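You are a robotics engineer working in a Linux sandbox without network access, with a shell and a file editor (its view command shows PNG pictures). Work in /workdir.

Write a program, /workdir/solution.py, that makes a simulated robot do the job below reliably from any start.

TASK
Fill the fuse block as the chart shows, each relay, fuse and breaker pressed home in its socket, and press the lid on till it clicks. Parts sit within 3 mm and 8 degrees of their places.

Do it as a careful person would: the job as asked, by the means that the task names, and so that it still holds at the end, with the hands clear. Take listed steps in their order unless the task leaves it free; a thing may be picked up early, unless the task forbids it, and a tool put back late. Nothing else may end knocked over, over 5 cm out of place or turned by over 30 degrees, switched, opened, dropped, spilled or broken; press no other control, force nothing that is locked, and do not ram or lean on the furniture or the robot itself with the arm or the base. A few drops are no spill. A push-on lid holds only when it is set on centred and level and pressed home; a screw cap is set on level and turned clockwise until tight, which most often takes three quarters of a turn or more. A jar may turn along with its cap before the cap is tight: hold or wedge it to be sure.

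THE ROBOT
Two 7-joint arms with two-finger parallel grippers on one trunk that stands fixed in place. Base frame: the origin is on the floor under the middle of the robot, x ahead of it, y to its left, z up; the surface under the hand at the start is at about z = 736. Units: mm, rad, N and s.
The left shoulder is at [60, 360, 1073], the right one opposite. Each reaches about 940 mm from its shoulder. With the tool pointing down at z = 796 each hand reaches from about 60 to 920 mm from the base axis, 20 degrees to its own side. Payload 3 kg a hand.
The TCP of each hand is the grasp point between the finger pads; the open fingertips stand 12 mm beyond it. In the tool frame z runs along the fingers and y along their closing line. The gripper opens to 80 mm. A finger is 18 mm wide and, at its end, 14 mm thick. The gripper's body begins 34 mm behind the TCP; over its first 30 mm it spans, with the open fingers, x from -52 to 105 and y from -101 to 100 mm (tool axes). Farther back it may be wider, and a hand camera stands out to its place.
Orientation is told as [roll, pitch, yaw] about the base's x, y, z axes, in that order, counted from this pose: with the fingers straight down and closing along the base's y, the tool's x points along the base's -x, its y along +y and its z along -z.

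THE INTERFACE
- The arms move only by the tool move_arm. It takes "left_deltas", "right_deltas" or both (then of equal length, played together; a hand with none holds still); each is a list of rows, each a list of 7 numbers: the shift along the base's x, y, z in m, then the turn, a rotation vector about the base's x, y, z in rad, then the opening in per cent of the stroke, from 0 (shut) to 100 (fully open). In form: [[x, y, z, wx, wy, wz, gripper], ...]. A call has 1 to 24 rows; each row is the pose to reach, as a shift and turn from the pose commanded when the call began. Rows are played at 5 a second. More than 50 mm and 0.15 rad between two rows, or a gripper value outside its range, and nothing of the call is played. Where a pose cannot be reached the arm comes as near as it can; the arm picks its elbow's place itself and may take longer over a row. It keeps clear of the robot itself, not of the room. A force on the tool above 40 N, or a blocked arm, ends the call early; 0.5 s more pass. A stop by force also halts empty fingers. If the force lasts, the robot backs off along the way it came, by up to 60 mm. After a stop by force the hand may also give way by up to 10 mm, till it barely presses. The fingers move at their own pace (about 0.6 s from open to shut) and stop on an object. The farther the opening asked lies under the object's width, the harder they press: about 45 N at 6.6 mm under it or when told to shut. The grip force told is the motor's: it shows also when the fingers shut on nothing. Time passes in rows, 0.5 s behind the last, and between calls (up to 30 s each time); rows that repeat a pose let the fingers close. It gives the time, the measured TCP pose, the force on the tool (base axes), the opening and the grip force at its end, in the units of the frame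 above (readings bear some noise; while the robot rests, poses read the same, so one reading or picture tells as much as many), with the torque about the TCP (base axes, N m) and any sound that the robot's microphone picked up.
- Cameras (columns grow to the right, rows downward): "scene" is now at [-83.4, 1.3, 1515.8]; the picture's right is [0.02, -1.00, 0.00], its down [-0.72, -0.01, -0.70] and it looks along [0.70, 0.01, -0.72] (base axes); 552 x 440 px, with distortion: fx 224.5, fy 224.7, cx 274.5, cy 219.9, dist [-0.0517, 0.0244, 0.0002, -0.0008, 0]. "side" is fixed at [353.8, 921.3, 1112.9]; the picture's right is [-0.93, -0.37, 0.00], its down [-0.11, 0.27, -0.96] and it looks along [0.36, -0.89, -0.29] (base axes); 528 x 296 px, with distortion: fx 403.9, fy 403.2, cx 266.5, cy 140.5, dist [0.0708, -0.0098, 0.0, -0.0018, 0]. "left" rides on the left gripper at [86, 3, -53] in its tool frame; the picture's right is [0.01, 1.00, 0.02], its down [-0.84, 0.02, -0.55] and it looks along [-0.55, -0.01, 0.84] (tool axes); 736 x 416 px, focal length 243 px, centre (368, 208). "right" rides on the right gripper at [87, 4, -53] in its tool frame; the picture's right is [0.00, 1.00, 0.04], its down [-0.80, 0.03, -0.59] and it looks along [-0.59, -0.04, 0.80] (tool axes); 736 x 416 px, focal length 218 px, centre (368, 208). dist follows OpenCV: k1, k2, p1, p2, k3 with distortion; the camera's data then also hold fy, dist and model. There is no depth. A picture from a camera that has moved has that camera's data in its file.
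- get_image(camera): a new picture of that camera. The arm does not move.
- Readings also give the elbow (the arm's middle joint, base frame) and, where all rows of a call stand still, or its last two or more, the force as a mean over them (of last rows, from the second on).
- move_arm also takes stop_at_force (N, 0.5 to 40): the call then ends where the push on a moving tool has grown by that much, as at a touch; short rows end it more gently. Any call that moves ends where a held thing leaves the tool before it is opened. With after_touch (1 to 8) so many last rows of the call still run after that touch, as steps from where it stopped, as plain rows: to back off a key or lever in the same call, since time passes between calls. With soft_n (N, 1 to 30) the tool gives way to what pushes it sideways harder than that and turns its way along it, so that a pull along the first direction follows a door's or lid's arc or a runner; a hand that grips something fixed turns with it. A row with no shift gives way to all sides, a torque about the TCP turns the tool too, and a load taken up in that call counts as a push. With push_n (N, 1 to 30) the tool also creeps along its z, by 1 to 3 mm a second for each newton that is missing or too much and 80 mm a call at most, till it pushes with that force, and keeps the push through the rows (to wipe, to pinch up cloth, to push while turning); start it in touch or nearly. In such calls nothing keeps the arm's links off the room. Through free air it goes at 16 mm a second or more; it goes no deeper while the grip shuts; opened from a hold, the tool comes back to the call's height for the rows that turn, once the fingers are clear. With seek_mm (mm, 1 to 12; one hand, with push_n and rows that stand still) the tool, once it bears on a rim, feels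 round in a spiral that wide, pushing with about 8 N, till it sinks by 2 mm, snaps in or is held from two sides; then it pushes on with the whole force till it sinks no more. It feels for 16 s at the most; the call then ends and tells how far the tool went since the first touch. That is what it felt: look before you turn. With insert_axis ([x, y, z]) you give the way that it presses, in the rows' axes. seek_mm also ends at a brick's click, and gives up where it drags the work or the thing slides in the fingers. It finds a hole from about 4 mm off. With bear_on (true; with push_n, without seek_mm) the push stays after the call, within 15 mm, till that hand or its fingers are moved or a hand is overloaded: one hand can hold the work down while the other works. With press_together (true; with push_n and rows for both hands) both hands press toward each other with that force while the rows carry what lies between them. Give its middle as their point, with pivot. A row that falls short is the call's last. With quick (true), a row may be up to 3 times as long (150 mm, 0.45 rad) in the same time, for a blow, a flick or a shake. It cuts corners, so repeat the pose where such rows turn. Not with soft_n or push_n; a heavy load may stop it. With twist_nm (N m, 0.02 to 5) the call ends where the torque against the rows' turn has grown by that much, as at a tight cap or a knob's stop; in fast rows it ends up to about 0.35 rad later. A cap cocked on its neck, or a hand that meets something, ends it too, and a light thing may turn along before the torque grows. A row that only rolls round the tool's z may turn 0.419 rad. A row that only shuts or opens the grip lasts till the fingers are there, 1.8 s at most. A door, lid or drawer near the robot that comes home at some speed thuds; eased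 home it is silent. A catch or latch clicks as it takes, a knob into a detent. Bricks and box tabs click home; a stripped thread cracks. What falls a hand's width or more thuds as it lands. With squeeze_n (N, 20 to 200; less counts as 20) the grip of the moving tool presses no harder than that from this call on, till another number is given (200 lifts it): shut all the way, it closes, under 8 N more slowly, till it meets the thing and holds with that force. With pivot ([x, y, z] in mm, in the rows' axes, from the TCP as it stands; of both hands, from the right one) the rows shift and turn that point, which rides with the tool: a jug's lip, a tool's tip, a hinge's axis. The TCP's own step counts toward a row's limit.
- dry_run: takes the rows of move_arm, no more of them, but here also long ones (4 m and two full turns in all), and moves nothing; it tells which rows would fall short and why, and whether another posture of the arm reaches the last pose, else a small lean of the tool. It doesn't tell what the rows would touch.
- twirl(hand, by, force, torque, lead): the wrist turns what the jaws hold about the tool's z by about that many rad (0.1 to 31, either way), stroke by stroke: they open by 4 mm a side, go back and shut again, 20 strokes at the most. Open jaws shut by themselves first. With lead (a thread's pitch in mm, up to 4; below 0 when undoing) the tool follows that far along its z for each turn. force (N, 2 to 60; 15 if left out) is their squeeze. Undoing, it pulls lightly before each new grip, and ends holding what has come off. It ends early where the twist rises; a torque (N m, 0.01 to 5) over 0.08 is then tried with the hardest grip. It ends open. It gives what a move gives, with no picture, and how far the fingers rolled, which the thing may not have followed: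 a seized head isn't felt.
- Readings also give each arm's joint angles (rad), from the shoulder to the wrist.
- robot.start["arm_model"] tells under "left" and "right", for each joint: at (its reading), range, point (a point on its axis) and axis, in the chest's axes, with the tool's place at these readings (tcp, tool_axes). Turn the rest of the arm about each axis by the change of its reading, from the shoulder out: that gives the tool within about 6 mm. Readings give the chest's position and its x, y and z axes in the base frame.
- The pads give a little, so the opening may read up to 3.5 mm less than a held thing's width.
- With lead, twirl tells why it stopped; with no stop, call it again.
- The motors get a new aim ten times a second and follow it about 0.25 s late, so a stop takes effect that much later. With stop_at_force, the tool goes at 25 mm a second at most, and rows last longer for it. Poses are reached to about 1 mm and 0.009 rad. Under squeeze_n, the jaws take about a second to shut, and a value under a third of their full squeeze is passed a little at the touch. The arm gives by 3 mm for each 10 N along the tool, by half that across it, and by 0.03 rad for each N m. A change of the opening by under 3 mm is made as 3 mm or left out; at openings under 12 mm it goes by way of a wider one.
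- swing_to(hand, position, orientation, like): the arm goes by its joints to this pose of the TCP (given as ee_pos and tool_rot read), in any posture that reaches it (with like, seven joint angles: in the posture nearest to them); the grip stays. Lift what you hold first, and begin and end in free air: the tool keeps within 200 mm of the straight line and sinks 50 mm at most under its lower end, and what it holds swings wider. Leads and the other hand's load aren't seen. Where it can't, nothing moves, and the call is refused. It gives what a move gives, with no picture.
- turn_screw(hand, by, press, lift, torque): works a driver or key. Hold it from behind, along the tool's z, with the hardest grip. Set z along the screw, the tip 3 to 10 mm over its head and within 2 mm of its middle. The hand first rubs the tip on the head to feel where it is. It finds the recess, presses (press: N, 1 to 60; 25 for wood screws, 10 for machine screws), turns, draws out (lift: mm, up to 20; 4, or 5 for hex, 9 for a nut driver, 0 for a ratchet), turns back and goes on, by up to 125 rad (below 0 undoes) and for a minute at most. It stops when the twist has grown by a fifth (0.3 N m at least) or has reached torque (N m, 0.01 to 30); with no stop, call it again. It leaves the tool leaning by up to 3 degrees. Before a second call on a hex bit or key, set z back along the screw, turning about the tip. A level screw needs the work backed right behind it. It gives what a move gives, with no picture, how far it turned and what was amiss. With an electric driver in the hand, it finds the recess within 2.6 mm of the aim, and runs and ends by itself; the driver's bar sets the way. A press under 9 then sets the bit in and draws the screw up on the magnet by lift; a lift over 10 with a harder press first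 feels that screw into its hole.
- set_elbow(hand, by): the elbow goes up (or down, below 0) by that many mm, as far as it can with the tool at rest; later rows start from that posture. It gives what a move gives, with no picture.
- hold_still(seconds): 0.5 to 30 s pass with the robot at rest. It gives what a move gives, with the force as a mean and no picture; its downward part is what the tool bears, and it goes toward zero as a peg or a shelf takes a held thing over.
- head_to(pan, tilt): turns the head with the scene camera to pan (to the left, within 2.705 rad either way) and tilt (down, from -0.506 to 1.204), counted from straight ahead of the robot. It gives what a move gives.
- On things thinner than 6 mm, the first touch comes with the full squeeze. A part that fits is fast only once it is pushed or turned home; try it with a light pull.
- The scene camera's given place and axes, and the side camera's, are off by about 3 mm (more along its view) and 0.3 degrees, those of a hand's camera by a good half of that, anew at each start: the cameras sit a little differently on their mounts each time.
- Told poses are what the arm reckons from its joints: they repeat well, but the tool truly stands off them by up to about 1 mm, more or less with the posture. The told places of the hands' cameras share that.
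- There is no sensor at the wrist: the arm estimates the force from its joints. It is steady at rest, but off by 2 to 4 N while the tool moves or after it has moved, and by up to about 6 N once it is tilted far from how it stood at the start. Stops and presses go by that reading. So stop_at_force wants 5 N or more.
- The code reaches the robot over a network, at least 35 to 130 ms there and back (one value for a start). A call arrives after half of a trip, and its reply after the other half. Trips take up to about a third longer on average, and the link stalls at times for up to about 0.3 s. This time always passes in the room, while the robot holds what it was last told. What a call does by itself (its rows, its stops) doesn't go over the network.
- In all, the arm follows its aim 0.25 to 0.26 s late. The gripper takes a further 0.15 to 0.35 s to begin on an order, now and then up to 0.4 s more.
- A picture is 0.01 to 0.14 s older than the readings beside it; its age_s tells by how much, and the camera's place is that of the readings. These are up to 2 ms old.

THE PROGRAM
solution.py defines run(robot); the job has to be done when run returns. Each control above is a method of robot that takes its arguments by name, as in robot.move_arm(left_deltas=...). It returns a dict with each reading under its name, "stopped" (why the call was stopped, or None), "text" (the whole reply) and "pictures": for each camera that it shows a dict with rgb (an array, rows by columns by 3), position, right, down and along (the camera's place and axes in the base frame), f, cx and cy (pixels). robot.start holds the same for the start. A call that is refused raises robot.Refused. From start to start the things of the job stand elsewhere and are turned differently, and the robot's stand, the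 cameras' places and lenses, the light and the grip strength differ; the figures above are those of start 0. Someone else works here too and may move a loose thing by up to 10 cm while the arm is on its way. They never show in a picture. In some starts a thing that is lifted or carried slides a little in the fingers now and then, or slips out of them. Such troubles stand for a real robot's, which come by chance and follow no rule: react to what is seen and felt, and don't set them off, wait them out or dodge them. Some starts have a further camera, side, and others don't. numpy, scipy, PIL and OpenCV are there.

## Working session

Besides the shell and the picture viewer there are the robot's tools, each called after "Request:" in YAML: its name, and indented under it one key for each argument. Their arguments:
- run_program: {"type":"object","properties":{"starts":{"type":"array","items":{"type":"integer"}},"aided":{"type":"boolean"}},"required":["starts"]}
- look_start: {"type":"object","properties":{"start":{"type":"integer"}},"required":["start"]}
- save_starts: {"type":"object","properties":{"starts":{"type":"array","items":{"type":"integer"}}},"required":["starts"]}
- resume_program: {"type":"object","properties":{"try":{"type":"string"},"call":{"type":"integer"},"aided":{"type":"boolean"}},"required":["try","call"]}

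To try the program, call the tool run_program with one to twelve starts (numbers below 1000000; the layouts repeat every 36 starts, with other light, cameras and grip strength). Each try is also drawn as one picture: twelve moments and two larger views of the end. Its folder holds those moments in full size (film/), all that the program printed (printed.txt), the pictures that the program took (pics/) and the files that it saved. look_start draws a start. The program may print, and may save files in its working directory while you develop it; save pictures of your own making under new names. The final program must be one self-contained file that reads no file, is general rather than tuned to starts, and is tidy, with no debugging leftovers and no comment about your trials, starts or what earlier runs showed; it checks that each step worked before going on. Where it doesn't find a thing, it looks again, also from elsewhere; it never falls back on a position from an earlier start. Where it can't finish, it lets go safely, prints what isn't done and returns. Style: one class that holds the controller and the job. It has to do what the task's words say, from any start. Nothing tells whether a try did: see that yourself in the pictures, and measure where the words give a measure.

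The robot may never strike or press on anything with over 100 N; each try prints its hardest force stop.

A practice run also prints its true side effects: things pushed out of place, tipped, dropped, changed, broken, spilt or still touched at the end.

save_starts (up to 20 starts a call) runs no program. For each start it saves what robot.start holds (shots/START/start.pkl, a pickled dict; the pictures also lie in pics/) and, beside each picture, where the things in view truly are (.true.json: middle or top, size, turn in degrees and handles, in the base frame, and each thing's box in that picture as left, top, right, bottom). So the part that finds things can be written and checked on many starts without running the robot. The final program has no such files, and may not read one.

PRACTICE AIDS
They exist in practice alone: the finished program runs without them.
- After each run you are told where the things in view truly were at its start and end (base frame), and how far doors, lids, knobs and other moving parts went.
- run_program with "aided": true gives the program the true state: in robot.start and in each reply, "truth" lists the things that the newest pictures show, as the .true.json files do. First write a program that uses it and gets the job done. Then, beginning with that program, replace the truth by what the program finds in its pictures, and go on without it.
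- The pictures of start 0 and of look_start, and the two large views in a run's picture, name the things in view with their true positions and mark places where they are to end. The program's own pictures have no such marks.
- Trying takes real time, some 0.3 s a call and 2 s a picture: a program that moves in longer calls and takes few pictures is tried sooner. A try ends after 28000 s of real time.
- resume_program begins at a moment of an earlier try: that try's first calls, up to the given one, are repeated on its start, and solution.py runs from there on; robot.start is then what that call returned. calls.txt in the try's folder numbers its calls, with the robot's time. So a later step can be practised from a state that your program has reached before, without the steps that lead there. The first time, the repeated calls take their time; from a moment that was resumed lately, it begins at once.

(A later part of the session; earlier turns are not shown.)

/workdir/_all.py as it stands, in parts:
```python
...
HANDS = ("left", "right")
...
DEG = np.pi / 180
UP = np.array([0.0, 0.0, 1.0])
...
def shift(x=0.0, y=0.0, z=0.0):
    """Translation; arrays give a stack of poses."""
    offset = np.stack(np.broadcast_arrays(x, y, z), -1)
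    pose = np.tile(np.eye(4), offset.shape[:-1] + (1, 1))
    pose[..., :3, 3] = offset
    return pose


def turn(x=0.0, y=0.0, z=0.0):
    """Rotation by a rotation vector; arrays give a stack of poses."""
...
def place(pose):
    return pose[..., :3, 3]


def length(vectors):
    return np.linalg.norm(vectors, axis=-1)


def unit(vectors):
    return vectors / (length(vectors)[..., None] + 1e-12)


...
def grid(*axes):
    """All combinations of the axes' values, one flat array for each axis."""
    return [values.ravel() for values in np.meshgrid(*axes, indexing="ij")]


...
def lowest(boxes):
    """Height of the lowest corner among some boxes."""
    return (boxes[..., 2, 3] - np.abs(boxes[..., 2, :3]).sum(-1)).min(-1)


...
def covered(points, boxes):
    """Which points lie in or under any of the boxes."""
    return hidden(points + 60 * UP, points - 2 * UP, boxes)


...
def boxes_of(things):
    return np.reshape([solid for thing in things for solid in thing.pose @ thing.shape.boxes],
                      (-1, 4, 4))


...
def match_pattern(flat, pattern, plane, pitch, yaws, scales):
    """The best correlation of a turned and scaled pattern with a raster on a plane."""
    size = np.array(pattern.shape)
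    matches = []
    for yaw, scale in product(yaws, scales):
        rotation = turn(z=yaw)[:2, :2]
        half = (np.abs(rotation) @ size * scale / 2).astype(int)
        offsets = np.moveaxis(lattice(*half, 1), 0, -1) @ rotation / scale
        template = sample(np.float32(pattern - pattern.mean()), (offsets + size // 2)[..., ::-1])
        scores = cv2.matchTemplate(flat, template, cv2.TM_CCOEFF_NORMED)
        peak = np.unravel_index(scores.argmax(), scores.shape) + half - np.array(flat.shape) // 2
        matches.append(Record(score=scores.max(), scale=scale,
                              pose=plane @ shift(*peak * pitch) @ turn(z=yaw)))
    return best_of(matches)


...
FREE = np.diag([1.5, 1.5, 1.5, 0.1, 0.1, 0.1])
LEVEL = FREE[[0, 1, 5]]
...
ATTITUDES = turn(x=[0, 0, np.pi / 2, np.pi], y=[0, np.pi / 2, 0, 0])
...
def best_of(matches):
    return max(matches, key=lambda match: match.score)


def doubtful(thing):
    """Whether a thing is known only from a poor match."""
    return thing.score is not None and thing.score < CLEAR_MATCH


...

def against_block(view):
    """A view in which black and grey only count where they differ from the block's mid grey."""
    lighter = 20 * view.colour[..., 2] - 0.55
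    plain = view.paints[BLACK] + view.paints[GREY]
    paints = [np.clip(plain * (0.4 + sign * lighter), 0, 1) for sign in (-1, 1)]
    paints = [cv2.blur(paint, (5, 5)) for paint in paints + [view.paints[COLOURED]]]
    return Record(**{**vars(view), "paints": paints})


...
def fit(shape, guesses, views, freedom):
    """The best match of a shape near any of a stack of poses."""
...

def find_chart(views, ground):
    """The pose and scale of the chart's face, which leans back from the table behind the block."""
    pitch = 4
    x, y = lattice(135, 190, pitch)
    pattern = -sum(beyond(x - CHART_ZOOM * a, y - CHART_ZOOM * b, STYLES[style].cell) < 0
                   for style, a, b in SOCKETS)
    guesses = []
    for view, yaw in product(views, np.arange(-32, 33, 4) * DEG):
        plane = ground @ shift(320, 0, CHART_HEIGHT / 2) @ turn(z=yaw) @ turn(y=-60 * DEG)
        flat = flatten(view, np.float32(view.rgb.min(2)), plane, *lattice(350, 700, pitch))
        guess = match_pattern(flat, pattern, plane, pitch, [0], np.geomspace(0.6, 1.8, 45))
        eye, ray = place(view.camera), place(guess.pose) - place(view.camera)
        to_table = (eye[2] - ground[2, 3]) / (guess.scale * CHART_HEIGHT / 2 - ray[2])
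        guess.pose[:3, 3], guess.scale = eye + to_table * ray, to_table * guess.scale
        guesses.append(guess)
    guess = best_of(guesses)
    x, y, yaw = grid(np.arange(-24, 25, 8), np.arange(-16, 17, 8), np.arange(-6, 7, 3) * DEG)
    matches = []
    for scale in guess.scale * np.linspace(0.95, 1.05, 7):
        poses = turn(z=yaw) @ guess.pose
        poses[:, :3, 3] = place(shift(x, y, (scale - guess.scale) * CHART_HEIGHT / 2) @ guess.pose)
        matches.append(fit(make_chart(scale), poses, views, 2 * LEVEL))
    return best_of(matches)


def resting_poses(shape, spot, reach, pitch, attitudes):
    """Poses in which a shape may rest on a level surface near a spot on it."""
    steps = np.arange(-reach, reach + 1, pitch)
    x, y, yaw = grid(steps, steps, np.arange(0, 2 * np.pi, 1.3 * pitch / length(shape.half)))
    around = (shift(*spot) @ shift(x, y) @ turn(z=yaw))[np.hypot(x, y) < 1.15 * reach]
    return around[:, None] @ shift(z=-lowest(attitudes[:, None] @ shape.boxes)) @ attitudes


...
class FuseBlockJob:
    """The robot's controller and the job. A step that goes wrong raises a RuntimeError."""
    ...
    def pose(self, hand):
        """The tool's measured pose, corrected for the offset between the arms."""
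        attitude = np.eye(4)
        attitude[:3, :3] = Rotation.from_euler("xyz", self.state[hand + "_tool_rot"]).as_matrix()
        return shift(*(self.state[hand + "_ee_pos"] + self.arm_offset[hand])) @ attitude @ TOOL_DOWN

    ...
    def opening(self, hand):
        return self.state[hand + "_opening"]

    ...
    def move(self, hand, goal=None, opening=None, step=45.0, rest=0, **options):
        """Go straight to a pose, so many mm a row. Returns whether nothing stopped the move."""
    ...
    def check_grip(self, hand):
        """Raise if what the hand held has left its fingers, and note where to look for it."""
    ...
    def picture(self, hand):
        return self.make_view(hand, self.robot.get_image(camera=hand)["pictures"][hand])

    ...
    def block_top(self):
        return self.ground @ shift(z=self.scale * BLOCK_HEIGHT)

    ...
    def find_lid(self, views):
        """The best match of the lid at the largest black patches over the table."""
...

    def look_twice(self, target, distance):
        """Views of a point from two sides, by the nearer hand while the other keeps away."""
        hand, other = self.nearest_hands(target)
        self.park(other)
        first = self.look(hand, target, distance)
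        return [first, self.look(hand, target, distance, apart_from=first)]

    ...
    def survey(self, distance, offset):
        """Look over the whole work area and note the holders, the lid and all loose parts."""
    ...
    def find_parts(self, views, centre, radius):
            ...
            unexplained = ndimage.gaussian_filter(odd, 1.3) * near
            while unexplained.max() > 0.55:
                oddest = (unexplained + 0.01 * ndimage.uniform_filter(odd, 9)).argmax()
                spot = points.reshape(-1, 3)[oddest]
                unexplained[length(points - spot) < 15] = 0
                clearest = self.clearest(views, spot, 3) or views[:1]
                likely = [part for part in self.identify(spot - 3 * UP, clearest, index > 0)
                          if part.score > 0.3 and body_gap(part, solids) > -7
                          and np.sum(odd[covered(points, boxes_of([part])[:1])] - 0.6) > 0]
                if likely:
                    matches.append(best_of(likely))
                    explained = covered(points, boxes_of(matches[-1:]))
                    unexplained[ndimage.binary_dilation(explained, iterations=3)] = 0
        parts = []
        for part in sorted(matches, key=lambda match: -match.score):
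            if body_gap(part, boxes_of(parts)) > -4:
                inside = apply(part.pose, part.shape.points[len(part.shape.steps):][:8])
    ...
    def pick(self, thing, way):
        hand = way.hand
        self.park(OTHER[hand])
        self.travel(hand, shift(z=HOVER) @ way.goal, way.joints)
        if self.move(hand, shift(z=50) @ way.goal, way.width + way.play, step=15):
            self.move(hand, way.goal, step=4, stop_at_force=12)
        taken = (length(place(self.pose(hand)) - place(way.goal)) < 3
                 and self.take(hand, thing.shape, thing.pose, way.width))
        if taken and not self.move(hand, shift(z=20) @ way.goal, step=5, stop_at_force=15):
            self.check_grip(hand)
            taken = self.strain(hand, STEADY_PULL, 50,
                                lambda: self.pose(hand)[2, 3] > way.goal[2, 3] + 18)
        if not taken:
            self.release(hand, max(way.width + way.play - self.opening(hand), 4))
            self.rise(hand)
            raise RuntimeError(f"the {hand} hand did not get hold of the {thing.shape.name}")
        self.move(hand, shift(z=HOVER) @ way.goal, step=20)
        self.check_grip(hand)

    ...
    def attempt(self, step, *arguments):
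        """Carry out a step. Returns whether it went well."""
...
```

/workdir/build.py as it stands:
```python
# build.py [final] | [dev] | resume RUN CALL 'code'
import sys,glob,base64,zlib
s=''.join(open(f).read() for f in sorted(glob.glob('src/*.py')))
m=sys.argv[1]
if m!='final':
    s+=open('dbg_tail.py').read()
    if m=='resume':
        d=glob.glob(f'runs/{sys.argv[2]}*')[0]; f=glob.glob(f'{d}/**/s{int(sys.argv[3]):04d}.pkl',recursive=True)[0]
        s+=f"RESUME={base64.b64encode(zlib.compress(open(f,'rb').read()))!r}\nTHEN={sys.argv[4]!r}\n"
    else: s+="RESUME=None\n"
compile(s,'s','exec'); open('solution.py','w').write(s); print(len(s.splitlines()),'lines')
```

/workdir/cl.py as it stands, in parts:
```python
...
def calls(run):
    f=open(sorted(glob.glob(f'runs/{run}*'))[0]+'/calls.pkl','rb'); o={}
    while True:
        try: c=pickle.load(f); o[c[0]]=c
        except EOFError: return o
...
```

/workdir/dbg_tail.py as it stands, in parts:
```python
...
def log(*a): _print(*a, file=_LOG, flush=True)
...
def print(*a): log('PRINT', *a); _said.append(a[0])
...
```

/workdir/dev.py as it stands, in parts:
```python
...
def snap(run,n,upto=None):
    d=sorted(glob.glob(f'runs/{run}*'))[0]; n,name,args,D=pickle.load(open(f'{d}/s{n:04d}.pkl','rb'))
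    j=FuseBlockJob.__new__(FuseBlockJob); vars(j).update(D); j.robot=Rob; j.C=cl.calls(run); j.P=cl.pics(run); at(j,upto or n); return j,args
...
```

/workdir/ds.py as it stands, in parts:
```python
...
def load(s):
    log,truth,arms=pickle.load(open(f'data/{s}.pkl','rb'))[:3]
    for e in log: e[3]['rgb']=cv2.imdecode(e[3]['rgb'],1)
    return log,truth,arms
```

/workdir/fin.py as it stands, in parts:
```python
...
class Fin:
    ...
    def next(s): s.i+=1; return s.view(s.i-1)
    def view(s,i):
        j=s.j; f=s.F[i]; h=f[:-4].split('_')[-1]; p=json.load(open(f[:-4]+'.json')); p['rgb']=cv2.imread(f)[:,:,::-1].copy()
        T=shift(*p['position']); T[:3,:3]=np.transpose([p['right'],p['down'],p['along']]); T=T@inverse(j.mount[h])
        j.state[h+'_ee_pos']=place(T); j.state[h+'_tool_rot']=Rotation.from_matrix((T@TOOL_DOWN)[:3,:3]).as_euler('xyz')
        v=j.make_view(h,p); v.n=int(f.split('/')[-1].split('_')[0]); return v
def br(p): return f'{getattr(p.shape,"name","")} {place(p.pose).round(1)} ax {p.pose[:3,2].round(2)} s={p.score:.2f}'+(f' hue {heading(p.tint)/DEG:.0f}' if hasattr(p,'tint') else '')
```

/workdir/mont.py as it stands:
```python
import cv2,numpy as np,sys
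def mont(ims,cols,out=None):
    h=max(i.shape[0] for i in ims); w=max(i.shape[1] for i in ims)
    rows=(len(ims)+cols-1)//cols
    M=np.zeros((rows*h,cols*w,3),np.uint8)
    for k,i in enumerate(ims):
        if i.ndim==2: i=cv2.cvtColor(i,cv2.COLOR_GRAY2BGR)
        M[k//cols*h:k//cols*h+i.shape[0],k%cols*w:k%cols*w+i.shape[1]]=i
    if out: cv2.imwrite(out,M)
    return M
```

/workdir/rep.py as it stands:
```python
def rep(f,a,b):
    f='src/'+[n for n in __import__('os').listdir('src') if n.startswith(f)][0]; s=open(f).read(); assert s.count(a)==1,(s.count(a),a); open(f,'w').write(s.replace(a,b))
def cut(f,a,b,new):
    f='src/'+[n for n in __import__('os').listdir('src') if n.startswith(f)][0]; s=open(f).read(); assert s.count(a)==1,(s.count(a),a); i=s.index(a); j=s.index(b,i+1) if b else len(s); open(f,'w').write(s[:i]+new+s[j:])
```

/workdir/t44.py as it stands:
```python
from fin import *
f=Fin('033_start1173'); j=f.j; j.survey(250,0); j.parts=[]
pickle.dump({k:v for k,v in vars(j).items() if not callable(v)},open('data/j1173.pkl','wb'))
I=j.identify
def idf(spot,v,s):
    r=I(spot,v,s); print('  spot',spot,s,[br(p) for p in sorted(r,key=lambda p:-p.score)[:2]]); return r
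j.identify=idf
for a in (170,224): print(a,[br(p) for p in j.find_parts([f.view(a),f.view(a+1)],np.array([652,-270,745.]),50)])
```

```bash
cd /workdir && cat > odd.py <<'E'
import json,glob,os,sys,numpy as np
lo=int(sys.argv[1]); n=0
for s in sorted(map(int,os.listdir('shots'))):
    if s<lo: continue
    n+=1; T={}
    for f in glob.glob(f'shots/{s}/pics/*.true.json'):
        for t in json.load(open(f))['things']:
            if 'centre' in t and 'chart' not in t['name']: T[tuple(t['centre'])]=t
    T=list(T.values()); z=np.median([t['foot_top_z'][0] for t in T]); o=[]
    if len(T)!=16: o.append(f'only {len(T)}')
    for t in T:
        c=np.array(t['centre']); r=min(np.hypot(c[0]-60,c[1]-y) for y in(360,-360)); h=c[2]-z; nm=t['name'].split()[-1] if 'relay' not in t['name'] else t['name'][0]+'rel'
        H=dict(lid=28,lrel=14,srel=7.5,fuse=4.5,breaker=6)[nm]
        if abs(h-H)>3+(nm=='lid')*1 or abs(t['tilt']-(0 if nm=='lid' else 90))>(1 if nm=='lid' else 7): o.append(f"{nm} h{h:.0f} t{t['tilt']}")
        if r>(905 if nm=='lid' else 860): o.append(f'{nm} r{r:.0f}')
    if o: print(s,'; '.join(o))
print(n)
E
python odd.py 0
```

```text
0 fuse r867
3 breaker h11 t84
7 fuse r883
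8 breaker r875
10 fuse h8 t99
13 breaker r872
16 fuse h6 t73; fuse r862
18 lrel r869
21 fuse h24 t1
23 lrel r865; srel h12 t103
25 only 15; srel h27 t0; fuse h24 t0
26 srel r877
29 lrel h18 t101
33 lrel r864
34 srel h24 t0; breaker r888
35 srel r862
36 fuse r867
72 fuse r867
101 lrel h18 t101
105 lrel r864
106 srel h24 t0; breaker r888
107 srel r862
108 fuse r867
111 breaker h11 t84
115 fuse r883
116 breaker r875
118 fuse h8 t99
121 breaker r872
124 fuse h6 t73; fuse r862
126 lrel r869
129 fuse h24 t1
131 lrel r865; srel h12 t103
133 srel h27 t0; fuse h24 t0
134 srel r877
137 lrel h18 t101
141 lrel r864
142 srel h24 t0; breaker r888
143 srel r862
144 fuse r867
147 breaker h11 t84
151 fuse r883
152 breaker r875
154 fuse h8 t99
157 breaker r872
160 fuse h6 t73; fuse r862
162 lrel r869
165 fuse h24 t1
167 lrel r865; srel h12 t103
169 srel h27 t0; fuse h24 t0
170 srel r877
173 lrel h18 t101
177 lrel r864
178 srel h24 t0; breaker r888
179 srel r862
180 fuse r867
183 breaker h11 t84
187 fuse r883
188 breaker r875
190 fuse h8 t99
193 breaker r872
196 fuse h6 t73; fuse r862
198 lrel r869
988 fuse h6 t73; fuse r862
1001 lrel h18 t101
1173 fuse h24 t1
142
```

```bash
cd /workdir && cat > t45.py <<'E'
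from fin import *
f=Fin('033_start988'); j=f.j; j.survey(250,0); j.parts=[]
for s in j.sockets: s.filled=True
pickle.dump({k:v for k,v in vars(j).items() if not callable(v)},open('data/j988.pkl','wb'))
c=np.array([561,-69,799.]); print(len(f.F),j.scale,place(j.ground))
P=[np.array(json.load(open(x[:-4]+'.json'))['position']) for x in f.F]
print([(i,round(length(p-c))) for i,p in enumerate(P) if 100<i<150])
mont([cv2.resize(f.view(i).rgb[:,:,::-1],None,fx=.6,fy=.6) for i in range(122,128)],3,'v/a.png')
E
python t45.py; grep -l "lid slipped" runs/0*/log.txt runs/03[23]*/printed.txt | tr '\n' ' '; ls -d runs/02[3-9]* | wc -l; cat ds.py
```

```text
298 1.0577276584936521 [665.53 100.18 745.33]
[(101, 182), (102, 353), (103, 290), (104, 489), (105, 416), (106, 218), (107, 280), (108, 441), (109, 387), (110, 317), (111, 345), (112, 221), (113, 264), (114, 218), (115, 280), (116, 431), (117, 422), (118, 165), (119, 181), (120, 441), (121, 388), (122, 241), (123, 269), (124, 324), (125, 327), (126, 279), (127, 272), (128, 383), (129, 604), (130, 636), (131, 392), (132, 465), (133, 266), (134, 360), (135, 328), (136, 275), (137, 374), (138, 256), (139, 229), (140, 326), (141, 320), (142, 275), (143, 281), (144, 361), (145, 607), (146, 658), (147, 371), (148, 446), (149, 174)]
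runs/023_start25/log.txt runs/023_start33/log.txt runs/025_start14/log.txt runs/026_start18/log.txt runs/033_start1136/printed.txt runs/033_start988/printed.txt 46
import pickle,glob,cv2,numpy as np
from mont import mont
def load(s):
    log,truth,arms=pickle.load(open(f'data/{s}.pkl','rb'))[:3]
    for e in log: e[3]['rgb']=cv2.imdecode(e[3]['rgb'],1)
    return log,truth,arms
```

View /workdir/v/a.png

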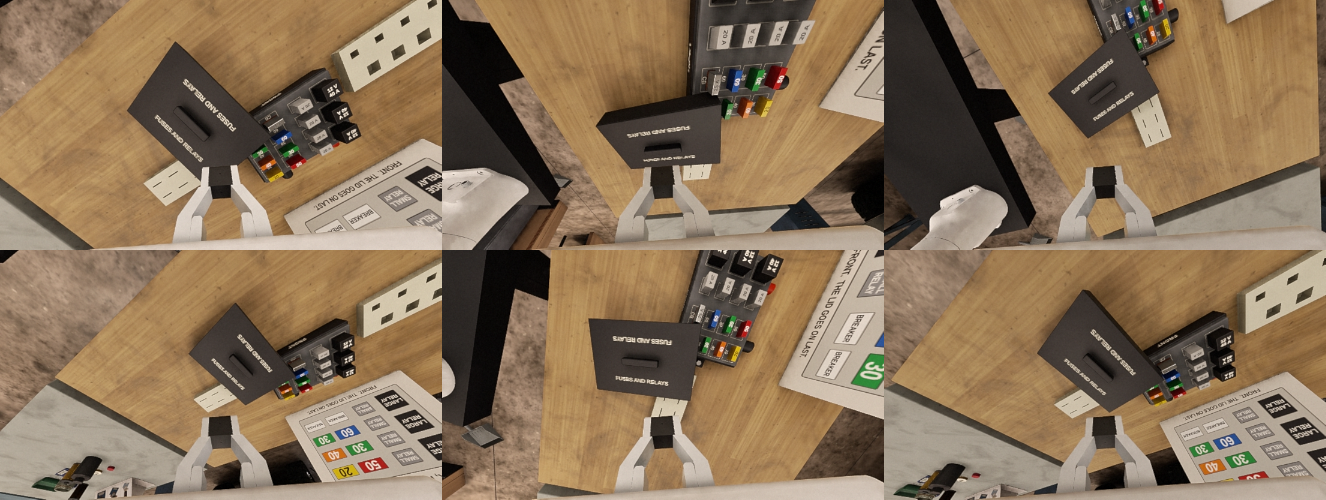

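```bash
cd /workdir && cat > t46.py <<'E'
from fin import *
f=Fin.__new__(Fin); f.d='runs/033_start988'; f.F=sorted([x for x in glob.glob(f.d+'/pics/*.png') if '/000_' not in x],key=lambda f:int(f.split('/')[-1].split('_')[0]))
j=f.j=FuseBlockJob.__new__(FuseBlockJob); vars(j).update(pickle.load(open('data/j988.pkl','rb'))); j.lids=[]
def blurred(view,k):
    return Record(**{**vars(view),"edges":[cv2.GaussianBlur(view.edges[2],(0,0),b*k)*b*k for b in (2,1.4,1)]})
def propped(shape,spot,views):
    x,y,rise,roll,pitch,yaw=grid(*[(-40,-20,0,20,40)]*2,(0,30,60),*[np.arange(-2,3)*.33]*2,np.arange(0,180,15)*DEG)
    att=turn(roll,pitch)@turn(z=yaw)
    g=shift(*spot)@shift(x,y,rise-lowest(att[:,None]@shape.boxes))@att
    r=fit(shape,g,[blurred(v,4) for v in views],6*FREE)
    return fit(shape,r.pose,views,2*FREE)
for a in [122,124,126,138,140,142,154,156,170,172]:
    V=[f.view(a),f.view(a+1)]; t=time.time(); m=j.find_lid(V); t1=time.time()
    p=propped(m.shape,np.r_[place(m.pose)[:2],j.ground[2,3]],V)
    print(a,place(m.pose).round(),'%.2f %.1fs |'%(m.score,t1-t),br(p),place(p.pose@shift(z=7)).round(),'%.1fs'%(time.time()-t1))
E
python t46.py
```

```text
122 [557. -69. 768.] 0.09 0.7s | lid [562.5 -66.9 792.2] ax [-0.12 -0.14  0.98] s=0.44 [562. -68. 799.] 0.6s
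124 [576. -18. 768.] 0.10 0.8s | lid [561.5 -67.8 793.4] ax [-0.13 -0.13  0.98] s=0.51 [561. -69. 800.] 0.6s
126 [519. -83. 768.] 0.10 0.8s | lid [561.9 -66.9 792.8] ax [-0.13 -0.14  0.98] s=0.50 [561. -68. 800.] 0.6s
138 [542. -42. 768.] 0.14 0.7s | lid [563.4 -67.  791.4] ax [-0.11 -0.16  0.98] s=0.46 [563. -68. 798.] 0.6s
140 [553. -78. 768.] 0.07 0.8s | lid [561.7 -67.4 792. ] ax [-0.13 -0.13  0.98] s=0.42 [561. -68. 799.] 0.6s
142 [558. -76. 768.] 0.13 0.8s | lid [562.2 -67.5 792.8] ax [-0.13 -0.14  0.98] s=0.42 [561. -68. 800.] 0.6s
154 [541. -29. 768.] 0.09 0.8s | lid [563.  -67.3 792.5] ax [-0.12 -0.15  0.98] s=0.39 [562. -68. 799.] 0.6s
156 [545. -74. 768.] 0.08 0.8s | lid [562.3 -66.9 792. ] ax [-0.13 -0.12  0.99] s=0.48 [561. -68. 799.] 0.6s
170 [553. -62. 768.] 0.18 0.7s | lid [562.7 -67.1 791.8] ax [-0.12 -0.15  0.98] s=0.47 [562. -68. 799.] 0.6s
172 [548. -79. 768.] 0.11 0.8s | lid [562.1 -67.6 792.3] ax [-0.14 -0.04  0.99] s=0.36 [561. -68. 799.] 0.6s/workdir/_all.py:436: RuntimeWarning: invalid value encountered in divide
  total += (edge * weight).sum(1) / weight.sum(1)
```

```bash
cd /workdir && cat > e19.py <<'E'
from rep import *
rep('20','''total += (edge * weight).sum(1) / weight.sum(1)''','''total += (edge * weight).sum(1) / (weight.sum(1) + 1e-6)''')
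rep('20','''def find_chart(views, ground):''','''def fit_propped(shape, spot, views):
    """The best match of a large shape that lies tilted or raised over a spot on the table."""
    steps, tilts = np.arange(-40, 41, 20), np.arange(-2, 3) * 0.33
    x, y, rise, roll, pitch, yaw = grid(steps, steps, (0, 30, 60), tilts, tilts,
                                        np.arange(0, 180, 15) * DEG)
    attitudes = turn(roll, pitch) @ turn(z=yaw)
    guesses = shift(*spot) @ shift(x, y, rise - lowest(attitudes[:, None] @ shape.boxes))
    match = Record(pose=guesses @ attitudes)
    for blur in (4, 2, 1):
        match = fit(shape, match.pose, [blurred(view, blur) for view in views], 1.5 * blur * FREE)
    return fit(shape, match.pose, views, FREE)


def find_chart(views, ground):''')
rep('20','''def against_block(view):''','''def blurred(view, width):
    """A view whose edges reach farther, for a rough fit."""
    blurs = width * np.array([2, 1.4, 1])
    edges = [cv2.GaussianBlur(view.edges[2], (0, 0), blur) * float(blur) for blur in blurs]
    return Record(**{**vars(view), "edges": edges})


def against_block(view):''')
cut('50','''        matches = []
        for _ in range(3):
            spot = points''','''    def look_twice''','''        spots, matches = [], []
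        for _ in range(3):
            spots.append(points.reshape(-1, 3)[black.argmax()])
            black[length(points - spots[-1]) < 80] = 0
        for spot in spots + [place(self.block_top())]:
            clearest = self.clearest(views, spot + 30 * UP, 3) or views
            foot = spot - 2 * shape.half[2] * UP
            guesses = resting_poses(shape, foot, 48, 8, ATTITUDES[:1])
            matches += [fit(shape, guesses, clearest, 2 * LEVEL),
                        fit_propped(shape, foot, clearest)]
            matches[-1].score -= 0.05
            for match in matches[-2:]:  # the block has much the same shape
                match.score *= length(place(match.pose) - place(self.fixtures[0])) > 25
            if best_of(matches).score > 0.45:
                break
        return best_of(matches)

''')
rep('50','''                          and np.sum(odd[covered(points, boxes_of([part])[:1])] - 0.6) > 0]''','''                          and (not doubtful(part)
                               or np.sum(odd[covered(points, boxes_of([part])[:1])] - 0.6) > 0)]''')
E
python e19.py && python t44.py | grep -v spot && cat > t47.py <<'E'
from dev import *
import cl,re
# replay the first survey and every lid inspection of dev runs
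for run in sys.argv[1:]:
    d=f'runs/{run}'; S=[pickle.load(open(f,'rb'))[:2] for f in sorted(glob.glob(d+'/s0*.pkl'))[:5]]; n=[a for a,b in S if b=='survey'][0]
    j,_=snap(run+'/',n) if 0 else snap(run,n); it=iter([k for k in j.P if k>n]); j.park=lambda *a:None; j.look=lambda *a,**k:view(j,next(it))
    for s in j.sockets: s.printed=s.tint
    t=time.time(); j.survey(250,0); lay=int(run.split('start')[1])%36
    import json; T={tuple(t['centre']):t for f in glob.glob(f'shots/{lay+108}/pics/*.true.json') for t in json.load(open(f))['things'] if 'centre' in t}
    C=np.array(list(T)); d=lambda p:length((C-place(p.pose))[:,:2]).min()
    print(run,'lid %.2f tilt %.1f d %.1f'%(j.lids[0].score,np.arccos(min(1,j.lids[0].pose[2,2]))/DEG,d(j.lids[0])),'true',sum(d(p)<15 for p in j.parts),'false',[(p.shape.name[0],round(float(p.score),2)) for p in j.parts if d(p)>=15],'%.0fs'%(time.time()-t),flush=True)
E
ls -d runs/02[5-9]* | sed 's/runs\///' | tr '\n' ' '
```

```text
170 ['fuse [ 651.4 -266.3  764.7] ax [0. 0. 1.] s=0.63 hue 23']
224 ['fuse [ 651.4 -266.4  764.7] ax [0. 0. 1.] s=0.61 hue 25']
025_start14 025_start21 025_start22 025_start24 025_start25 025_start29 025_start35 025_start9 026_start11 026_start12 026_start13 026_start15 026_start17 026_start18 026_start20 026_start26 027_start25 027_start27 027_start28 027_start3 027_start30 027_start31 027_start32 027_start35 028_start40 028_start44 028_start61 028_start63 028_start66 028_start68 028_start71 029_start360 029_start397 029_start434 029_start471 029_start509 029_start546 029_start583 
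```

```bash
cd /workdir && (timeout 560 python t47.py 025_start14 025_start21 025_start22 025_start24 025_start29 025_start9 026_start11 026_start12 026_start13 026_start15 026_start17 026_start18 026_start20 026_start26 027_start28 > /tmp/a.txt 2>&1 & timeout 560 python t47.py 027_start31 028_start40 028_start44 028_start61 028_start63 028_start66 028_start68 028_start71 029_start360 029_start397 029_start434 029_start471 029_start509 029_start546 029_start583 > /tmp/b.txt 2>&1; wait); cat /tmp/a.txt /tmp/b.txt | cut -c5-150
```

```text
start14 lid 0.48 tilt 0.0 d 0.8 true 15 false [] 55s
start21 lid 0.75 tilt 0.0 d 2.6 true 15 false [('f', 0.36)] 66s
start22 lid 0.57 tilt 0.0 d 0.6 true 15 false [('s', 0.47)] 68s
start24 lid 0.48 tilt 0.3 d 0.9 true 15 false [('f', 0.39), ('f', 0.36), ('f', 0.34)] 75s
start29 lid 0.49 tilt 0.0 d 0.6 true 15 false [('f', 0.38), ('f', 0.34), ('b', 0.33), ('f', 0.33), ('f', 0.33), ('f', 0.32)] 103s
start9 lid 0.54 tilt 0.3 d 0.5 true 15 false [] 57s
start11 lid 0.50 tilt 0.0 d 1.9 true 15 false [('l', 0.43)] 82s
start31 lid 0.38 tilt 0.0 d 1.0 true 15 false [('f', 0.41), ('f', 0.3)] 75s
start40 lid 0.53 tilt 0.0 d 1.3 true 15 false [('s', 0.32)] 81s
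start44 lid 0.33 tilt 0.0 d 0.3 true 15 false [('b', 0.37), ('b', 0.3)] 57s
start61 lid 0.48 tilt 0.0 d 1.1 true 15 false [('f', 0.55), ('f', 0.39)] 69s
start63 lid 0.33 tilt 0.0 d 1.2 true 15 false [] 61s
start66 lid 0.55 tilt 0.4 d 0.1 true 15 false [('f', 0.48), ('f', 0.43)] 56s
start68 lid 0.43 tilt 0.1 d 0.9 true 15 false [('b', 0.31)] 78s
start71 lid 0.44 tilt 0.0 d 0.5 true 15 false [] 66s
```

```bash
cd /workdir && python - <<'E'
from rep import *
rep('50','''                          and (not doubtful(part)
                               or np.sum(odd[covered(points, boxes_of([part])[:1])] - 0.6) > 0)]''','''                          and np.sum(odd[covered(points, boxes_of([part])[:1])] - 0.6) > -3]''')
E
python t44.py | grep -v spot; (timeout 400 python t47.py 025_start22 025_start21  > /tmp/a.txt 2>&1 & timeout 400 python t47.py 028_start61 028_start66 > /tmp/b.txt 2>&1; wait); cat /tmp/a.txt /tmp/b.txt | cut -c5-150; for r in 029_start360 029_start397 029_start471 029_start509 029_start546 029_start583; do echo $r $(grep -n "advance <lid" -B8 runs/$r/log.txt | grep attempt | head -1); done
```

```text
170 ['fuse [ 651.4 -266.3  764.7] ax [0. 0. 1.] s=0.63 hue 23']
224 ['fuse [ 651.4 -266.4  764.7] ax [0. 0. 1.] s=0.61 hue 25']
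start22 lid 0.57 tilt 0.0 d 0.6 true 15 false [('s', 0.47)] 69s
start21 lid 0.75 tilt 0.0 d 2.6 true 15 false [('f', 0.36)] 68s
start61 lid 0.48 tilt 0.0 d 1.1 true 15 false [('f', 0.39), ('s', 0.31)] 69s
start66 lid 0.55 tilt 0.4 d 0.1 true 15 false [('f', 0.48), ('f', 0.43), ('f', 0.43)] 56s
029_start360 337- 1288 #662 attempt -> True (1.1s)
029_start397 384- 1548 #724 attempt -> True (1.4s)
029_start471 396- 1463 #750 attempt -> True (1.3s)
029_start509 381- 1377 #755 attempt -> True (0.9s)
029_start546 349- 1345 #655 attempt -> True (2.0s)
029_start583 462- 1625 #855 attempt -> True (1.0s)
```

```bash
cd /workdir && cat > liddrop.py <<'E'
j.rim.tint = np.zeros(2)
for s in j.sockets: s.printed = s.tint
def sabotage(j, N):
    carry = FuseBlockJob.carry; rng = np.random.default_rng(); count = [0]
    def drop(j, hand, goal, joints):
        if count[0] < N and length((place(goal) - place(j.rim.pose))[:2]) < 30:
            count[0] += 1
            carry(j, hand, goal, joints)
            r, a = rng.uniform(20, 210), rng.uniform(np.pi * 0.9, np.pi * 1.6)
            to = j.ground[:3, :3] @ (r * np.cos(a), r * np.sin(a), 0); p = j.pose(hand)
            j.move(hand, shift(*place(p) + to) @ turn(z=rng.uniform(-0.9, 0.9)) @ shift(*-place(p)) @ p, step=30)
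            j.move(hand, opening=j.opening(hand) + 8); j.move(hand, opening=0); j.picture(hand)
            t = [t for t in j.robot.truth if 'lid' in t['name']]
            log('DROP', count[0], round(r), round(a / DEG), [(round(t['centre'][2] - j.ground[2, 3]), t['tilt']) for t in t])
            j.check_grip(hand)
        return carry(j, hand, goal, joints)
    FuseBlockJob.carry = drop
    idle = 0
    while not j.rim.filled and idle < 4:
        before = count[0]; j.attempt(j.fit_lid, idle); idle = 0 if count[0] > before else idle + 1
    for hand in HANDS: j.attempt(j.park, hand)
    print(f'drops {count[0]} closed {j.rim.filled}')
sabotage(j, 12)
E
python build.py resume 029_start360 662 "$(cat liddrop.py)"; sed -n '660,664p' runs/029_start360/calls.txt
```

```text
1761 lines
660 1286.0 s move_arm
661 1287.2 s move_arm
662 1288.3 s move_arm
663 1292.1 s swing_to
664 1294.7 s swing_to
```

Request:
resume_program:
  try: "029_start360"
  call: 662
  aided: true

```text
start 360: the program ran to its end; ended at 1459 s after 111 calls; force stops 0; side effects: none; picture: runs/040_start360/film.png
truly, at the start (base frame, mm): large relay middle [849.0, 274.0, 751.0], turned 176.0 degrees; large relay middle [568.0, 115.0, 751.0], turned -56.0 degrees; large relay middle [770.0, 231.0, 751.0], turned 131.0 degrees; small relay middle [699.0, 441.0, 744.0], turned 116.0 degrees; small relay middle [739.0, 359.0, 744.0], turned -18.0 degrees; small relay middle [466.0, 185.0, 744.0], turned 85.0 degrees; small relay middle [782.0, 147.0, 744.0], turned 6.0 degrees; red fuse middle [865.0, -140.0, 740.0], turned -23.0 degrees; green fuse middle [867.0, -44.0, 740.0], turned -108.0 degrees; blue fuse middle [711.0, -232.0, 740.0], turned 82.0 degrees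; circuit breaker middle [737.0, -300.0, 742.0], turned 92.0 degrees; yellow fuse middle [737.0, -347.0, 740.0], turned 24.0 degrees; orange fuse middle [819.0, -212.0, 740.0], turned 112.0 degrees; green fuse middle [503.0, -218.0, 740.0], turned 0.0 degrees; circuit breaker middle [556.0, -29.0, 742.0], turned -178.0 degrees; fuse block lid middle [866.0, -378.0, 766.0], turned 63.0 degrees
truly, at the end (base frame, mm): large relay middle [700.0, 81.0, 788.0], turned 88.0 degrees; large relay middle [460.0, 11.0, 751.0], turned 122.0 degrees; large relay middle [746.0, 79.0, 788.0], turned -92.0 degrees; small relay middle [650.0, 32.0, 789.0], turned 88.0 degrees; small relay middle [683.0, 31.0, 788.0], turned 88.0 degrees; small relay middle [715.0, 30.0, 789.0], turned 88.0 degrees; small relay middle [747.0, 29.0, 788.0], turned 88.0 degrees; red fuse middle [745.0, -28.0, 785.0], turned 88.0 degrees; green fuse middle [713.0, -26.0, 785.0], turned 88.0 degrees; blue fuse middle [680.0, -26.0, 785.0], turned 88.0 degrees; circuit breaker middle [646.0, -75.0, 788.0], turned 88.0 degrees; yellow fuse middle [744.0, -78.0, 785.0], turned 88.0 degrees; orange fuse middle [711.0, -77.0, 785.0], turned 88.0 degrees; green fuse middle [679.0, -75.0, 785.0], turned 88.0 degrees; circuit breaker middle [648.0, -24.0, 788.0], turned 88.0 degrees; fuse block lid middle [617.0, -16.0, 798.0], turned 107.0 degrees
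9 setbacks; drops 3 closed False
```

```bash
cd /workdir; grep -v "attempt\|find_lid\|take\|press_home" runs/040_start360/log.txt | cut -c1-200 | head -60
```

```text
  1288 #662  inspect_lid -> True  (1.3s)
         <lid [ 865.9 -381.2  759.1] ax[0.0, 0.0, 1.0] score=0.49> ~fuse block lid d=[-0.1 -1.2 -6.9] tilt 0
  1297 #667  advance <lid [ 865.9 -381.2  759.1] ax[0.0, 0.0, 1.0] score=0.49> <lid [697.8   3.1 793.8] ax[0.0, 0.0, 1.0] hue 0/0.00>
  1297 #667   pick <lid [ 865.9 -381.2  759.1] ax[0.0, 0.0, 1.0] score=0.49> <right [ 865.9 -381.2  796. ] z[0.08, 0.15, -0.98] purpose=seat width=13.70 play=13>
DROP 1 80 252 [(70, 19)]
  1297 #667  advance RAISED the lid slipped out of the right hand
PRINT Setback: the lid slipped out of the right hand.
  1320 #680  inspect_lid -> True  (1.2s)
         <lid [657.3 -51.3 800.3] ax[-0.29, -0.14, 0.95] score=0.45> ~fuse block lid d=[ 2.3 -0.3 -6.7] tilt 19
  1324 #684  advance <lid [657.3 -51.3 800.3] ax[-0.29, -0.14, 0.95] score=0.45> <lid [697.8   3.1 793.8] ax[0.0, 0.0, 1.0] hue 0/0.00>
  1324 #684   pick <lid [657.3 -51.3 800.3] ax[-0.29, -0.14, 0.95] score=0.45> <right [646.6 -56.4 835.3] z[0.21, -0.02, -0.98] purpose=seat width=13.70 play=13>
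DROP 2 130 198 [(62, 29)]
  1324 #684  advance RAISED the lid slipped out of the right hand
PRINT Setback: the lid slipped out of the right hand.
  1345 #697  inspect_lid -> True  (1.2s)
         <lid [577.3 -15.6 793.7] ax[-0.47, 0.11, 0.87] score=0.53> ~fuse block lid d=[ 4.3 -1.6 -5.3] tilt 29
  1348 #701  advance <lid [577.3 -15.6 793.7] ax[-0.47, 0.11, 0.87] score=0.53> <lid [697.8   3.1 793.8] ax[0.0, 0.0, 1.0] hue 0/0.00>
  1348 #701   pick <lid [577.3 -15.6 793.7] ax[-0.47, 0.11, 0.87] score=0.53> <right [560.4 -11.5 824.7] z[0.47, -0.11, -0.87] purpose=seat width=13.70 play=13>
      #704 move_arm {'stopped': '12 (right hand): the force on the tool changed by as much as was asked'}
  1348 #701   pick RAISED the right hand did not get hold of the lid
  1348 #701  advance RAISED the right hand did not get hold of the lid
PRINT Setback: the right hand did not get hold of the lid.
  1359 #706  inspect_lid -> True  (1.2s)
         <lid [577.9 -15.  793.9] ax[-0.46, 0.11, 0.88] score=0.46> ~fuse block lid d=[ 3.9 -2.  -5.1] tilt 29
  1362 #710  advance <lid [577.9 -15.  793.9] ax[-0.46, 0.11, 0.88] score=0.46> <lid [697.8   3.1 793.8] ax[0.0, 0.0, 1.0] hue 0/0.00>
  1362 #710   pick <lid [577.9 -15.  793.9] ax[-0.46, 0.11, 0.88] score=0.46> <right [561.6 -11.2 825.3] z[0.46, -0.11, -0.88] purpose=seat width=13.70 play=13>
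      #713 move_arm {'stopped': '13 (right hand): the force on the tool changed by as much as was asked'}
  1362 #710   pick RAISED the right hand did not get hold of the lid
  1362 #710  advance RAISED the right hand did not get hold of the lid
PRINT Setback: the right hand did not get hold of the lid.
  1372 #715  inspect_lid -> True  (1.2s)
         <lid [578.3 -14.4 793.5] ax[-0.46, 0.11, 0.88] score=0.46> ~fuse block lid d=[ 4.3 -1.4 -5.5] tilt 29
  1376 #719  advance <lid [578.3 -14.4 793.5] ax[-0.46, 0.11, 0.88] score=0.46> <lid [697.8   3.1 793.8] ax[0.0, 0.0, 1.0] hue 0/0.00>
  1376 #719   pick <lid [578.3 -14.4 793.5] ax[-0.46, 0.11, 0.88] score=0.46> <right [560.4 -10.1 827.7] z[0.46, -0.11, -0.88] purpose=seat width=13.70 play=13>
DROP 3 41 205 [(61, 28)]
  1376 #719  advance RAISED the lid slipped out of the right hand
PRINT Setback: the lid slipped out of the right hand.
  1398 #732  inspect_lid -> True  (2.3s)
         <lid [618.4 -17.6 792. ] ax[-0.44, -0.13, 0.89] score=0.58> ~fuse block lid d=[ 4.4  0.4 -6. ] tilt 28
  1405 #740  advance <lid [618.4 -17.6 792. ] ax[-0.44, -0.13, 0.89] score=0.58> <lid [697.8   3.1 793.8] ax[0.0, 0.0, 1.0] hue 0/0.00>
  1405 #740   pick <lid [618.4 -17.6 792. ] ax[-0.44, -0.13, 0.89] score=0.58> <right [602.7 -22.2 823.6] z[0.44, 0.13, -0.89] purpose=seat width=13.70 play=13>
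      #743 move_arm {'stopped': '12 (right hand): the force on the tool changed by as much as was asked'}
  1405 #740   pick RAISED the right hand did not get hold of the lid
  1405 #740  advance RAISED the right hand did not get hold of the lid
PRINT Setback: the right hand did not get hold of the lid.
  1415 #745  inspect_lid -> True  (1.2s)
         <lid [618.9 -15.6 791.7] ax[-0.44, -0.12, 0.89] score=0.55> ~fuse block lid d=[ 3.9  1.4 -6.3] tilt 28
  1419 #749  advance <lid [618.9 -15.6 791.7] ax[-0.44, -0.12, 0.89] score=0.55> <lid [697.8   3.1 793.8] ax[0.0, 0.0, 1.0] hue 0/0.00>
  1419 #749   pick <lid [618.9 -15.6 791.7] ax[-0.44, -0.12, 0.89] score=0.55> <right [603.1 -20.  823.3] z[0.44, 0.12, -0.89] purpose=seat width=13.70 play=13>
      #752 move_arm {'stopped': '13 (right hand): the force on the tool changed by as much as was asked'}
  1419 #749   pick RAISED the right hand did not get hold of the lid
  1419 #749  advance RAISED the right hand did not get hold of the lid
PRINT Setback: the right hand did not get hold of the lid.
  1429 #754  inspect_lid -> True  (1.2s)
         <lid [620.3 -15.4 792.5] ax[-0.45, -0.12, 0.89] score=0.55> ~fuse block lid d=[ 4.3  1.6 -5.5] tilt 28
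  1432 #758  advance <lid [620.3 -15.4 792.5] ax[-0.45, -0.12, 0.89] score=0.55> <lid [697.8   3.1 793.8] ax[0.0, 0.0, 1.0] hue 0/0.00>
  1432 #758   pick <lid [620.3 -15.4 792.5] ax[-0.45, -0.12, 0.89] score=0.55> <right [604.3 -19.6 824. ] z[0.45, 0.12, -0.89] purpose=seat width=13.70 play=13>
      #761 move_arm {'stopped': '12 (right hand): the force on the tool changed by as much as was asked'}
  1432 #758   pick RAISED the right hand did not get hold of the lid
  1432 #758  advance RAISED the right hand did not get hold of the lid
```

```bash
cd /workdir && python - <<'E'
import cl
C=cl.calls('040_start360'); last=None
for n,(_,name,k,r) in C.items():
    if name=='get_image':
        L=sorted((tuple(map(int,t['centre'])),t['tilt']) for t in r['truth'] if 'large' in t['name'] and t['centre'][0]<680)
        if L and L!=last: print(n,L); last=L
    if r.get('heard'): print(n,name,r['heard'])
E
grep -n "large relay" runs/029_start360/log.txt | grep advance | cut -c1-200; tail -2 runs/029_start360/log.txt
```

```text
665 [((479, 0, 751), 90)]
697 [((460, 11, 751), 90)]
274:  1085 #559  advance <large relay [773.3 227.3 751.4] ax[0.66, -0.75, 0.0] hue 16/0.05 score=0.61> <large relay [746.1  78.4 793.6] ax[0.0, 0.0, 1.0] hue 37/1.00>
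282:  1120 #577  advance <large relay [485.5 -25.  751.4] ax[1.0, -0.0, 0.0] hue 17/0.06 score=0.66> <large relay [746.1  78.4 793.6] ax[0.0, 0.0, 1.0] hue 37/1.00>
299:  1188 #612  advance <large relay [854.9 273.5 751.4] ax[1.0, -0.07, 0.0] hue 20/0.05 score=0.62> <large relay [700.4  80.  793.6] ax[0.0, 0.0, 1.0] hue 42/1.00>
316:  1262 #649  advance <large relay [564.5 120.2 751.4] ax[-0.57, 0.82, 0.0] hue 7/0.06 score=0.65> <large relay [654.7  81.6 793.6] ax[0.0, 0.0, 1.0] hue 38/1.00>
324:  1297 #667  advance <large relay [484.8   0.7 751.4] ax[1.0, 0.0, 0.0] hue 14/0.07 score=0.60> <large relay [654.7  81.6 793.6] ax[0.0, 0.0, 1.0] hue 38/1.00>
PRINT The block is filled and its lid is on.
END 1399.3
```

```bash
cd /workdir && python - <<'E'
from rep import *
rep('60','''        if self.move(hand, shift(z=50) @ way.goal, way.width + way.play, step=15):
            self.move(hand, way.goal, step=4, stop_at_force=12)
''','''        along_pads = unit(UP - way.goal[:3, 1] * way.goal[2, 1])
        near = shift(*20 * along_pads) @ way.goal
        if (self.move(hand, shift(z=30) @ near, way.width + way.play, step=15)
                and self.move(hand, near, step=5, stop_at_force=12)):
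            self.move(hand, way.goal, step=4, stop_at_force=12)
''')
E
for r in 029_start360 029_start397 029_start471 029_start509 029_start546 029_start583; do echo $r $(grep "inspect_lid" runs/$r/log.txt | tail -1); done; n=$(grep "inspect_lid" runs/029_start360/log.txt | tail -1 | sed 's/.*#\([0-9]*\).*/\1/'); python build.py resume 029_start360 $n "$(cat liddrop.py)"; cat > ld.sh <<'E'
grep "DROP\|PRINT\|stopped\|Error" runs/$1*/log.txt | grep -v "slipped out" | sed 's/.*move_arm.*force on the tool changed.*/[touch]/; s/PRINT Setback: //; s/DROP/|/' | cut -c1-150 | tr '\n' ' '; echo
E
```

```text
029_start360 1361 #700 inspect_lid -> True (0.6s)
029_start397 1604 #754 inspect_lid -> True (0.7s)
029_start471 1526 #784 inspect_lid -> True (0.7s)
029_start509 1450 #791 inspect_lid -> True (0.5s)
029_start546 1415 #690 inspect_lid -> True (0.7s)
029_start583 1721 #903 inspect_lid -> True (0.7s)
1764 lines
```

Request:
resume_program:
  try: "029_start360"
  call: 700
  aided: true

```text
start 360: the program ran to its end; ended at 1940 s after 327 calls; force stops 0; side effects: none; picture: runs/041_start360/film.png
truly, at the start (base frame, mm): large relay middle [849.0, 274.0, 751.0], turned 176.0 degrees; large relay middle [568.0, 115.0, 751.0], turned -56.0 degrees; large relay middle [770.0, 231.0, 751.0], turned 131.0 degrees; small relay middle [699.0, 441.0, 744.0], turned 116.0 degrees; small relay middle [739.0, 359.0, 744.0], turned -18.0 degrees; small relay middle [466.0, 185.0, 744.0], turned 85.0 degrees; small relay middle [782.0, 147.0, 744.0], turned 6.0 degrees; red fuse middle [865.0, -140.0, 740.0], turned -23.0 degrees; green fuse middle [867.0, -44.0, 740.0], turned -108.0 degrees; blue fuse middle [711.0, -232.0, 740.0],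 turned 82.0 degrees; circuit breaker middle [737.0, -300.0, 742.0], turned 92.0 degrees; yellow fuse middle [737.0, -347.0, 740.0], turned 24.0 degrees; orange fuse middle [819.0, -212.0, 740.0], turned 112.0 degrees; green fuse middle [503.0, -218.0, 740.0], turned 0.0 degrees; circuit breaker middle [556.0, -29.0, 742.0], turned -178.0 degrees; fuse block lid middle [866.0, -378.0, 766.0], turned 63.0 degrees
truly, at the end (base frame, mm): large relay middle [700.0, 81.0, 788.0], turned 88.0 degrees; large relay middle [654.0, 82.0, 788.0], turned 88.0 degrees; large relay middle [746.0, 79.0, 788.0], turned -92.0 degrees; small relay middle [650.0, 32.0, 788.0], turned 88.0 degrees; small relay middle [683.0, 31.0, 788.0], turned 88.0 degrees; small relay middle [715.0, 30.0, 788.0], turned 88.0 degrees; small relay middle [747.0, 29.0, 788.0], turned 88.0 degrees; red fuse middle [745.0, -28.0, 785.0], turned 88.0 degrees; green fuse middle [713.0, -26.0, 785.0], turned 88.0 degrees; blue fuse middle [680.0, -26.0, 785.0], turned 88.0 degrees; circuit breaker middle [646.0, -75.0, 788.0], turned 88.0 degrees; yellow fuse middle [744.0, -78.0, 785.0], turned 88.0 degrees; orange fuse middle [711.0, -77.0, 785.0], turned 88.0 degrees; green fuse middle [679.0, -76.0, 785.0], turned 88.0 degrees; circuit breaker middle [648.0, -24.0, 788.0], turned 88.0 degrees; fuse block lid middle [698.0, 3.0, 800.0], turned 88.0 degrees
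12 setbacks; drops 12 closed True
```

```bash
cd /workdir; sh ld.sh 041
```

```text
| 1 154 260 [(74, 15)] | 2 59 284 [(82, 16)] | 3 190 241 [(46, 13)] | 4 21 275 [(97, 1)] | 5 179 175 [(29, 0)] | 6 203 166 [(29, 0)] | 7 185 255 [(65, 16)] | 8 151 246 [(62, 29)] | 9 69 244 [(71, 27)] | 10 114 265 [(60, 26)] | 11 192 177 [(29, 0)] | 12 54 180 [(61, 28)] PRINT drops 12 closed True 
```

```bash
cd /workdir && sed -i 's/sabotage(j, 12)/sabotage(j, 30)/; s/np.pi \* 0.9, np.pi \* 1.6/np.pi * 0.8, np.pi * 1.8/' liddrop.py; r=028_start44; n=$(grep "inspect_lid" runs/$r/log.txt | tail -1 | sed 's/.*#\([0-9]*\).*/\1/'); echo $n; grep " ground" runs/$r/log.txt | cut -c1-90; python build.py resume $r $n "$(cat liddrop.py)"
```

```text
841
         ground [736.6  24.3 733.8] -14.182735000690903 0.9683871849189051 {'left': array(
1764 lines
```

Request:
resume_program:
  try: "028_start44"
  call: 841
  aided: true

```text
start 44: the program ran to its end; ended at 2580 s after 622 calls; force stops 0; side effects: none; picture: runs/042_start44/film.png
truly, at the start (base frame, mm): large relay middle [650.0, 102.0, 747.0], turned -132.0 degrees; large relay middle [886.0, 144.0, 747.0], turned -78.0 degrees; large relay middle [566.0, 355.0, 747.0], turned -174.0 degrees; small relay middle [664.0, 176.0, 741.0], turned -116.0 degrees; small relay middle [802.0, 414.0, 741.0], turned -23.0 degrees; small relay middle [806.0, 141.0, 741.0], turned 35.0 degrees; small relay middle [834.0, 224.0, 741.0], turned 89.0 degrees; red fuse middle [747.0, -113.0, 737.0], turned 46.0 degrees; green fuse middle [594.0, -48.0, 737.0], turned 99.0 degrees; blue fuse middle [516.0, -117.0, 737.0], turned 153.0 degrees; circuit breaker middle [818.0, -143.0, 739.0], turned 169.0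 degrees; yellow fuse middle [763.0, -214.0, 737.0], turned -88.0 degrees; orange fuse middle [579.0, -98.0, 737.0], turned -6.0 degrees; green fuse middle [520.0, -185.0, 737.0], turned -118.0 degrees; circuit breaker middle [890.0, 84.0, 739.0], turned 162.0 degrees; fuse block lid middle [911.0, -298.0, 760.0], turned -109.0 degrees
truly, at the end (base frame, mm): large relay middle [754.0, 94.0, 781.0], turned -104.0 degrees; large relay middle [795.0, 84.0, 781.0], turned -104.0 degrees; large relay middle [713.0, 104.0, 781.0], turned -104.0 degrees; small relay middle [757.0, 45.0, 781.0], turned 76.0 degrees; small relay middle [728.0, 53.0, 781.0], turned 76.0 degrees; small relay middle [699.0, 60.0, 781.0], turned 76.0 degrees; small relay middle [786.0, 38.0, 781.0], turned 76.0 degrees; red fuse middle [774.0, -13.0, 778.0], turned 76.0 degrees; green fuse middle [744.0, -5.0, 778.0], turned 76.0 degrees; blue fuse middle [715.0, 2.0, 778.0], turned 76.0 degrees; circuit breaker middle [686.0, 9.0, 781.0], turned 76.0 degrees; yellow fuse middle [762.0, -58.0, 778.0], turned 76.0 degrees; orange fuse middle [733.0, -51.0, 778.0], turned 76.0 degrees; green fuse middle [704.0, -43.0, 778.0], turned 76.0 degrees; circuit breaker middle [675.0, -36.0, 781.0], turned 76.0 degrees; fuse block lid middle [737.0, 25.0, 793.0], turned 76.0 degrees
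30 setbacks; drops 30 closed True
```

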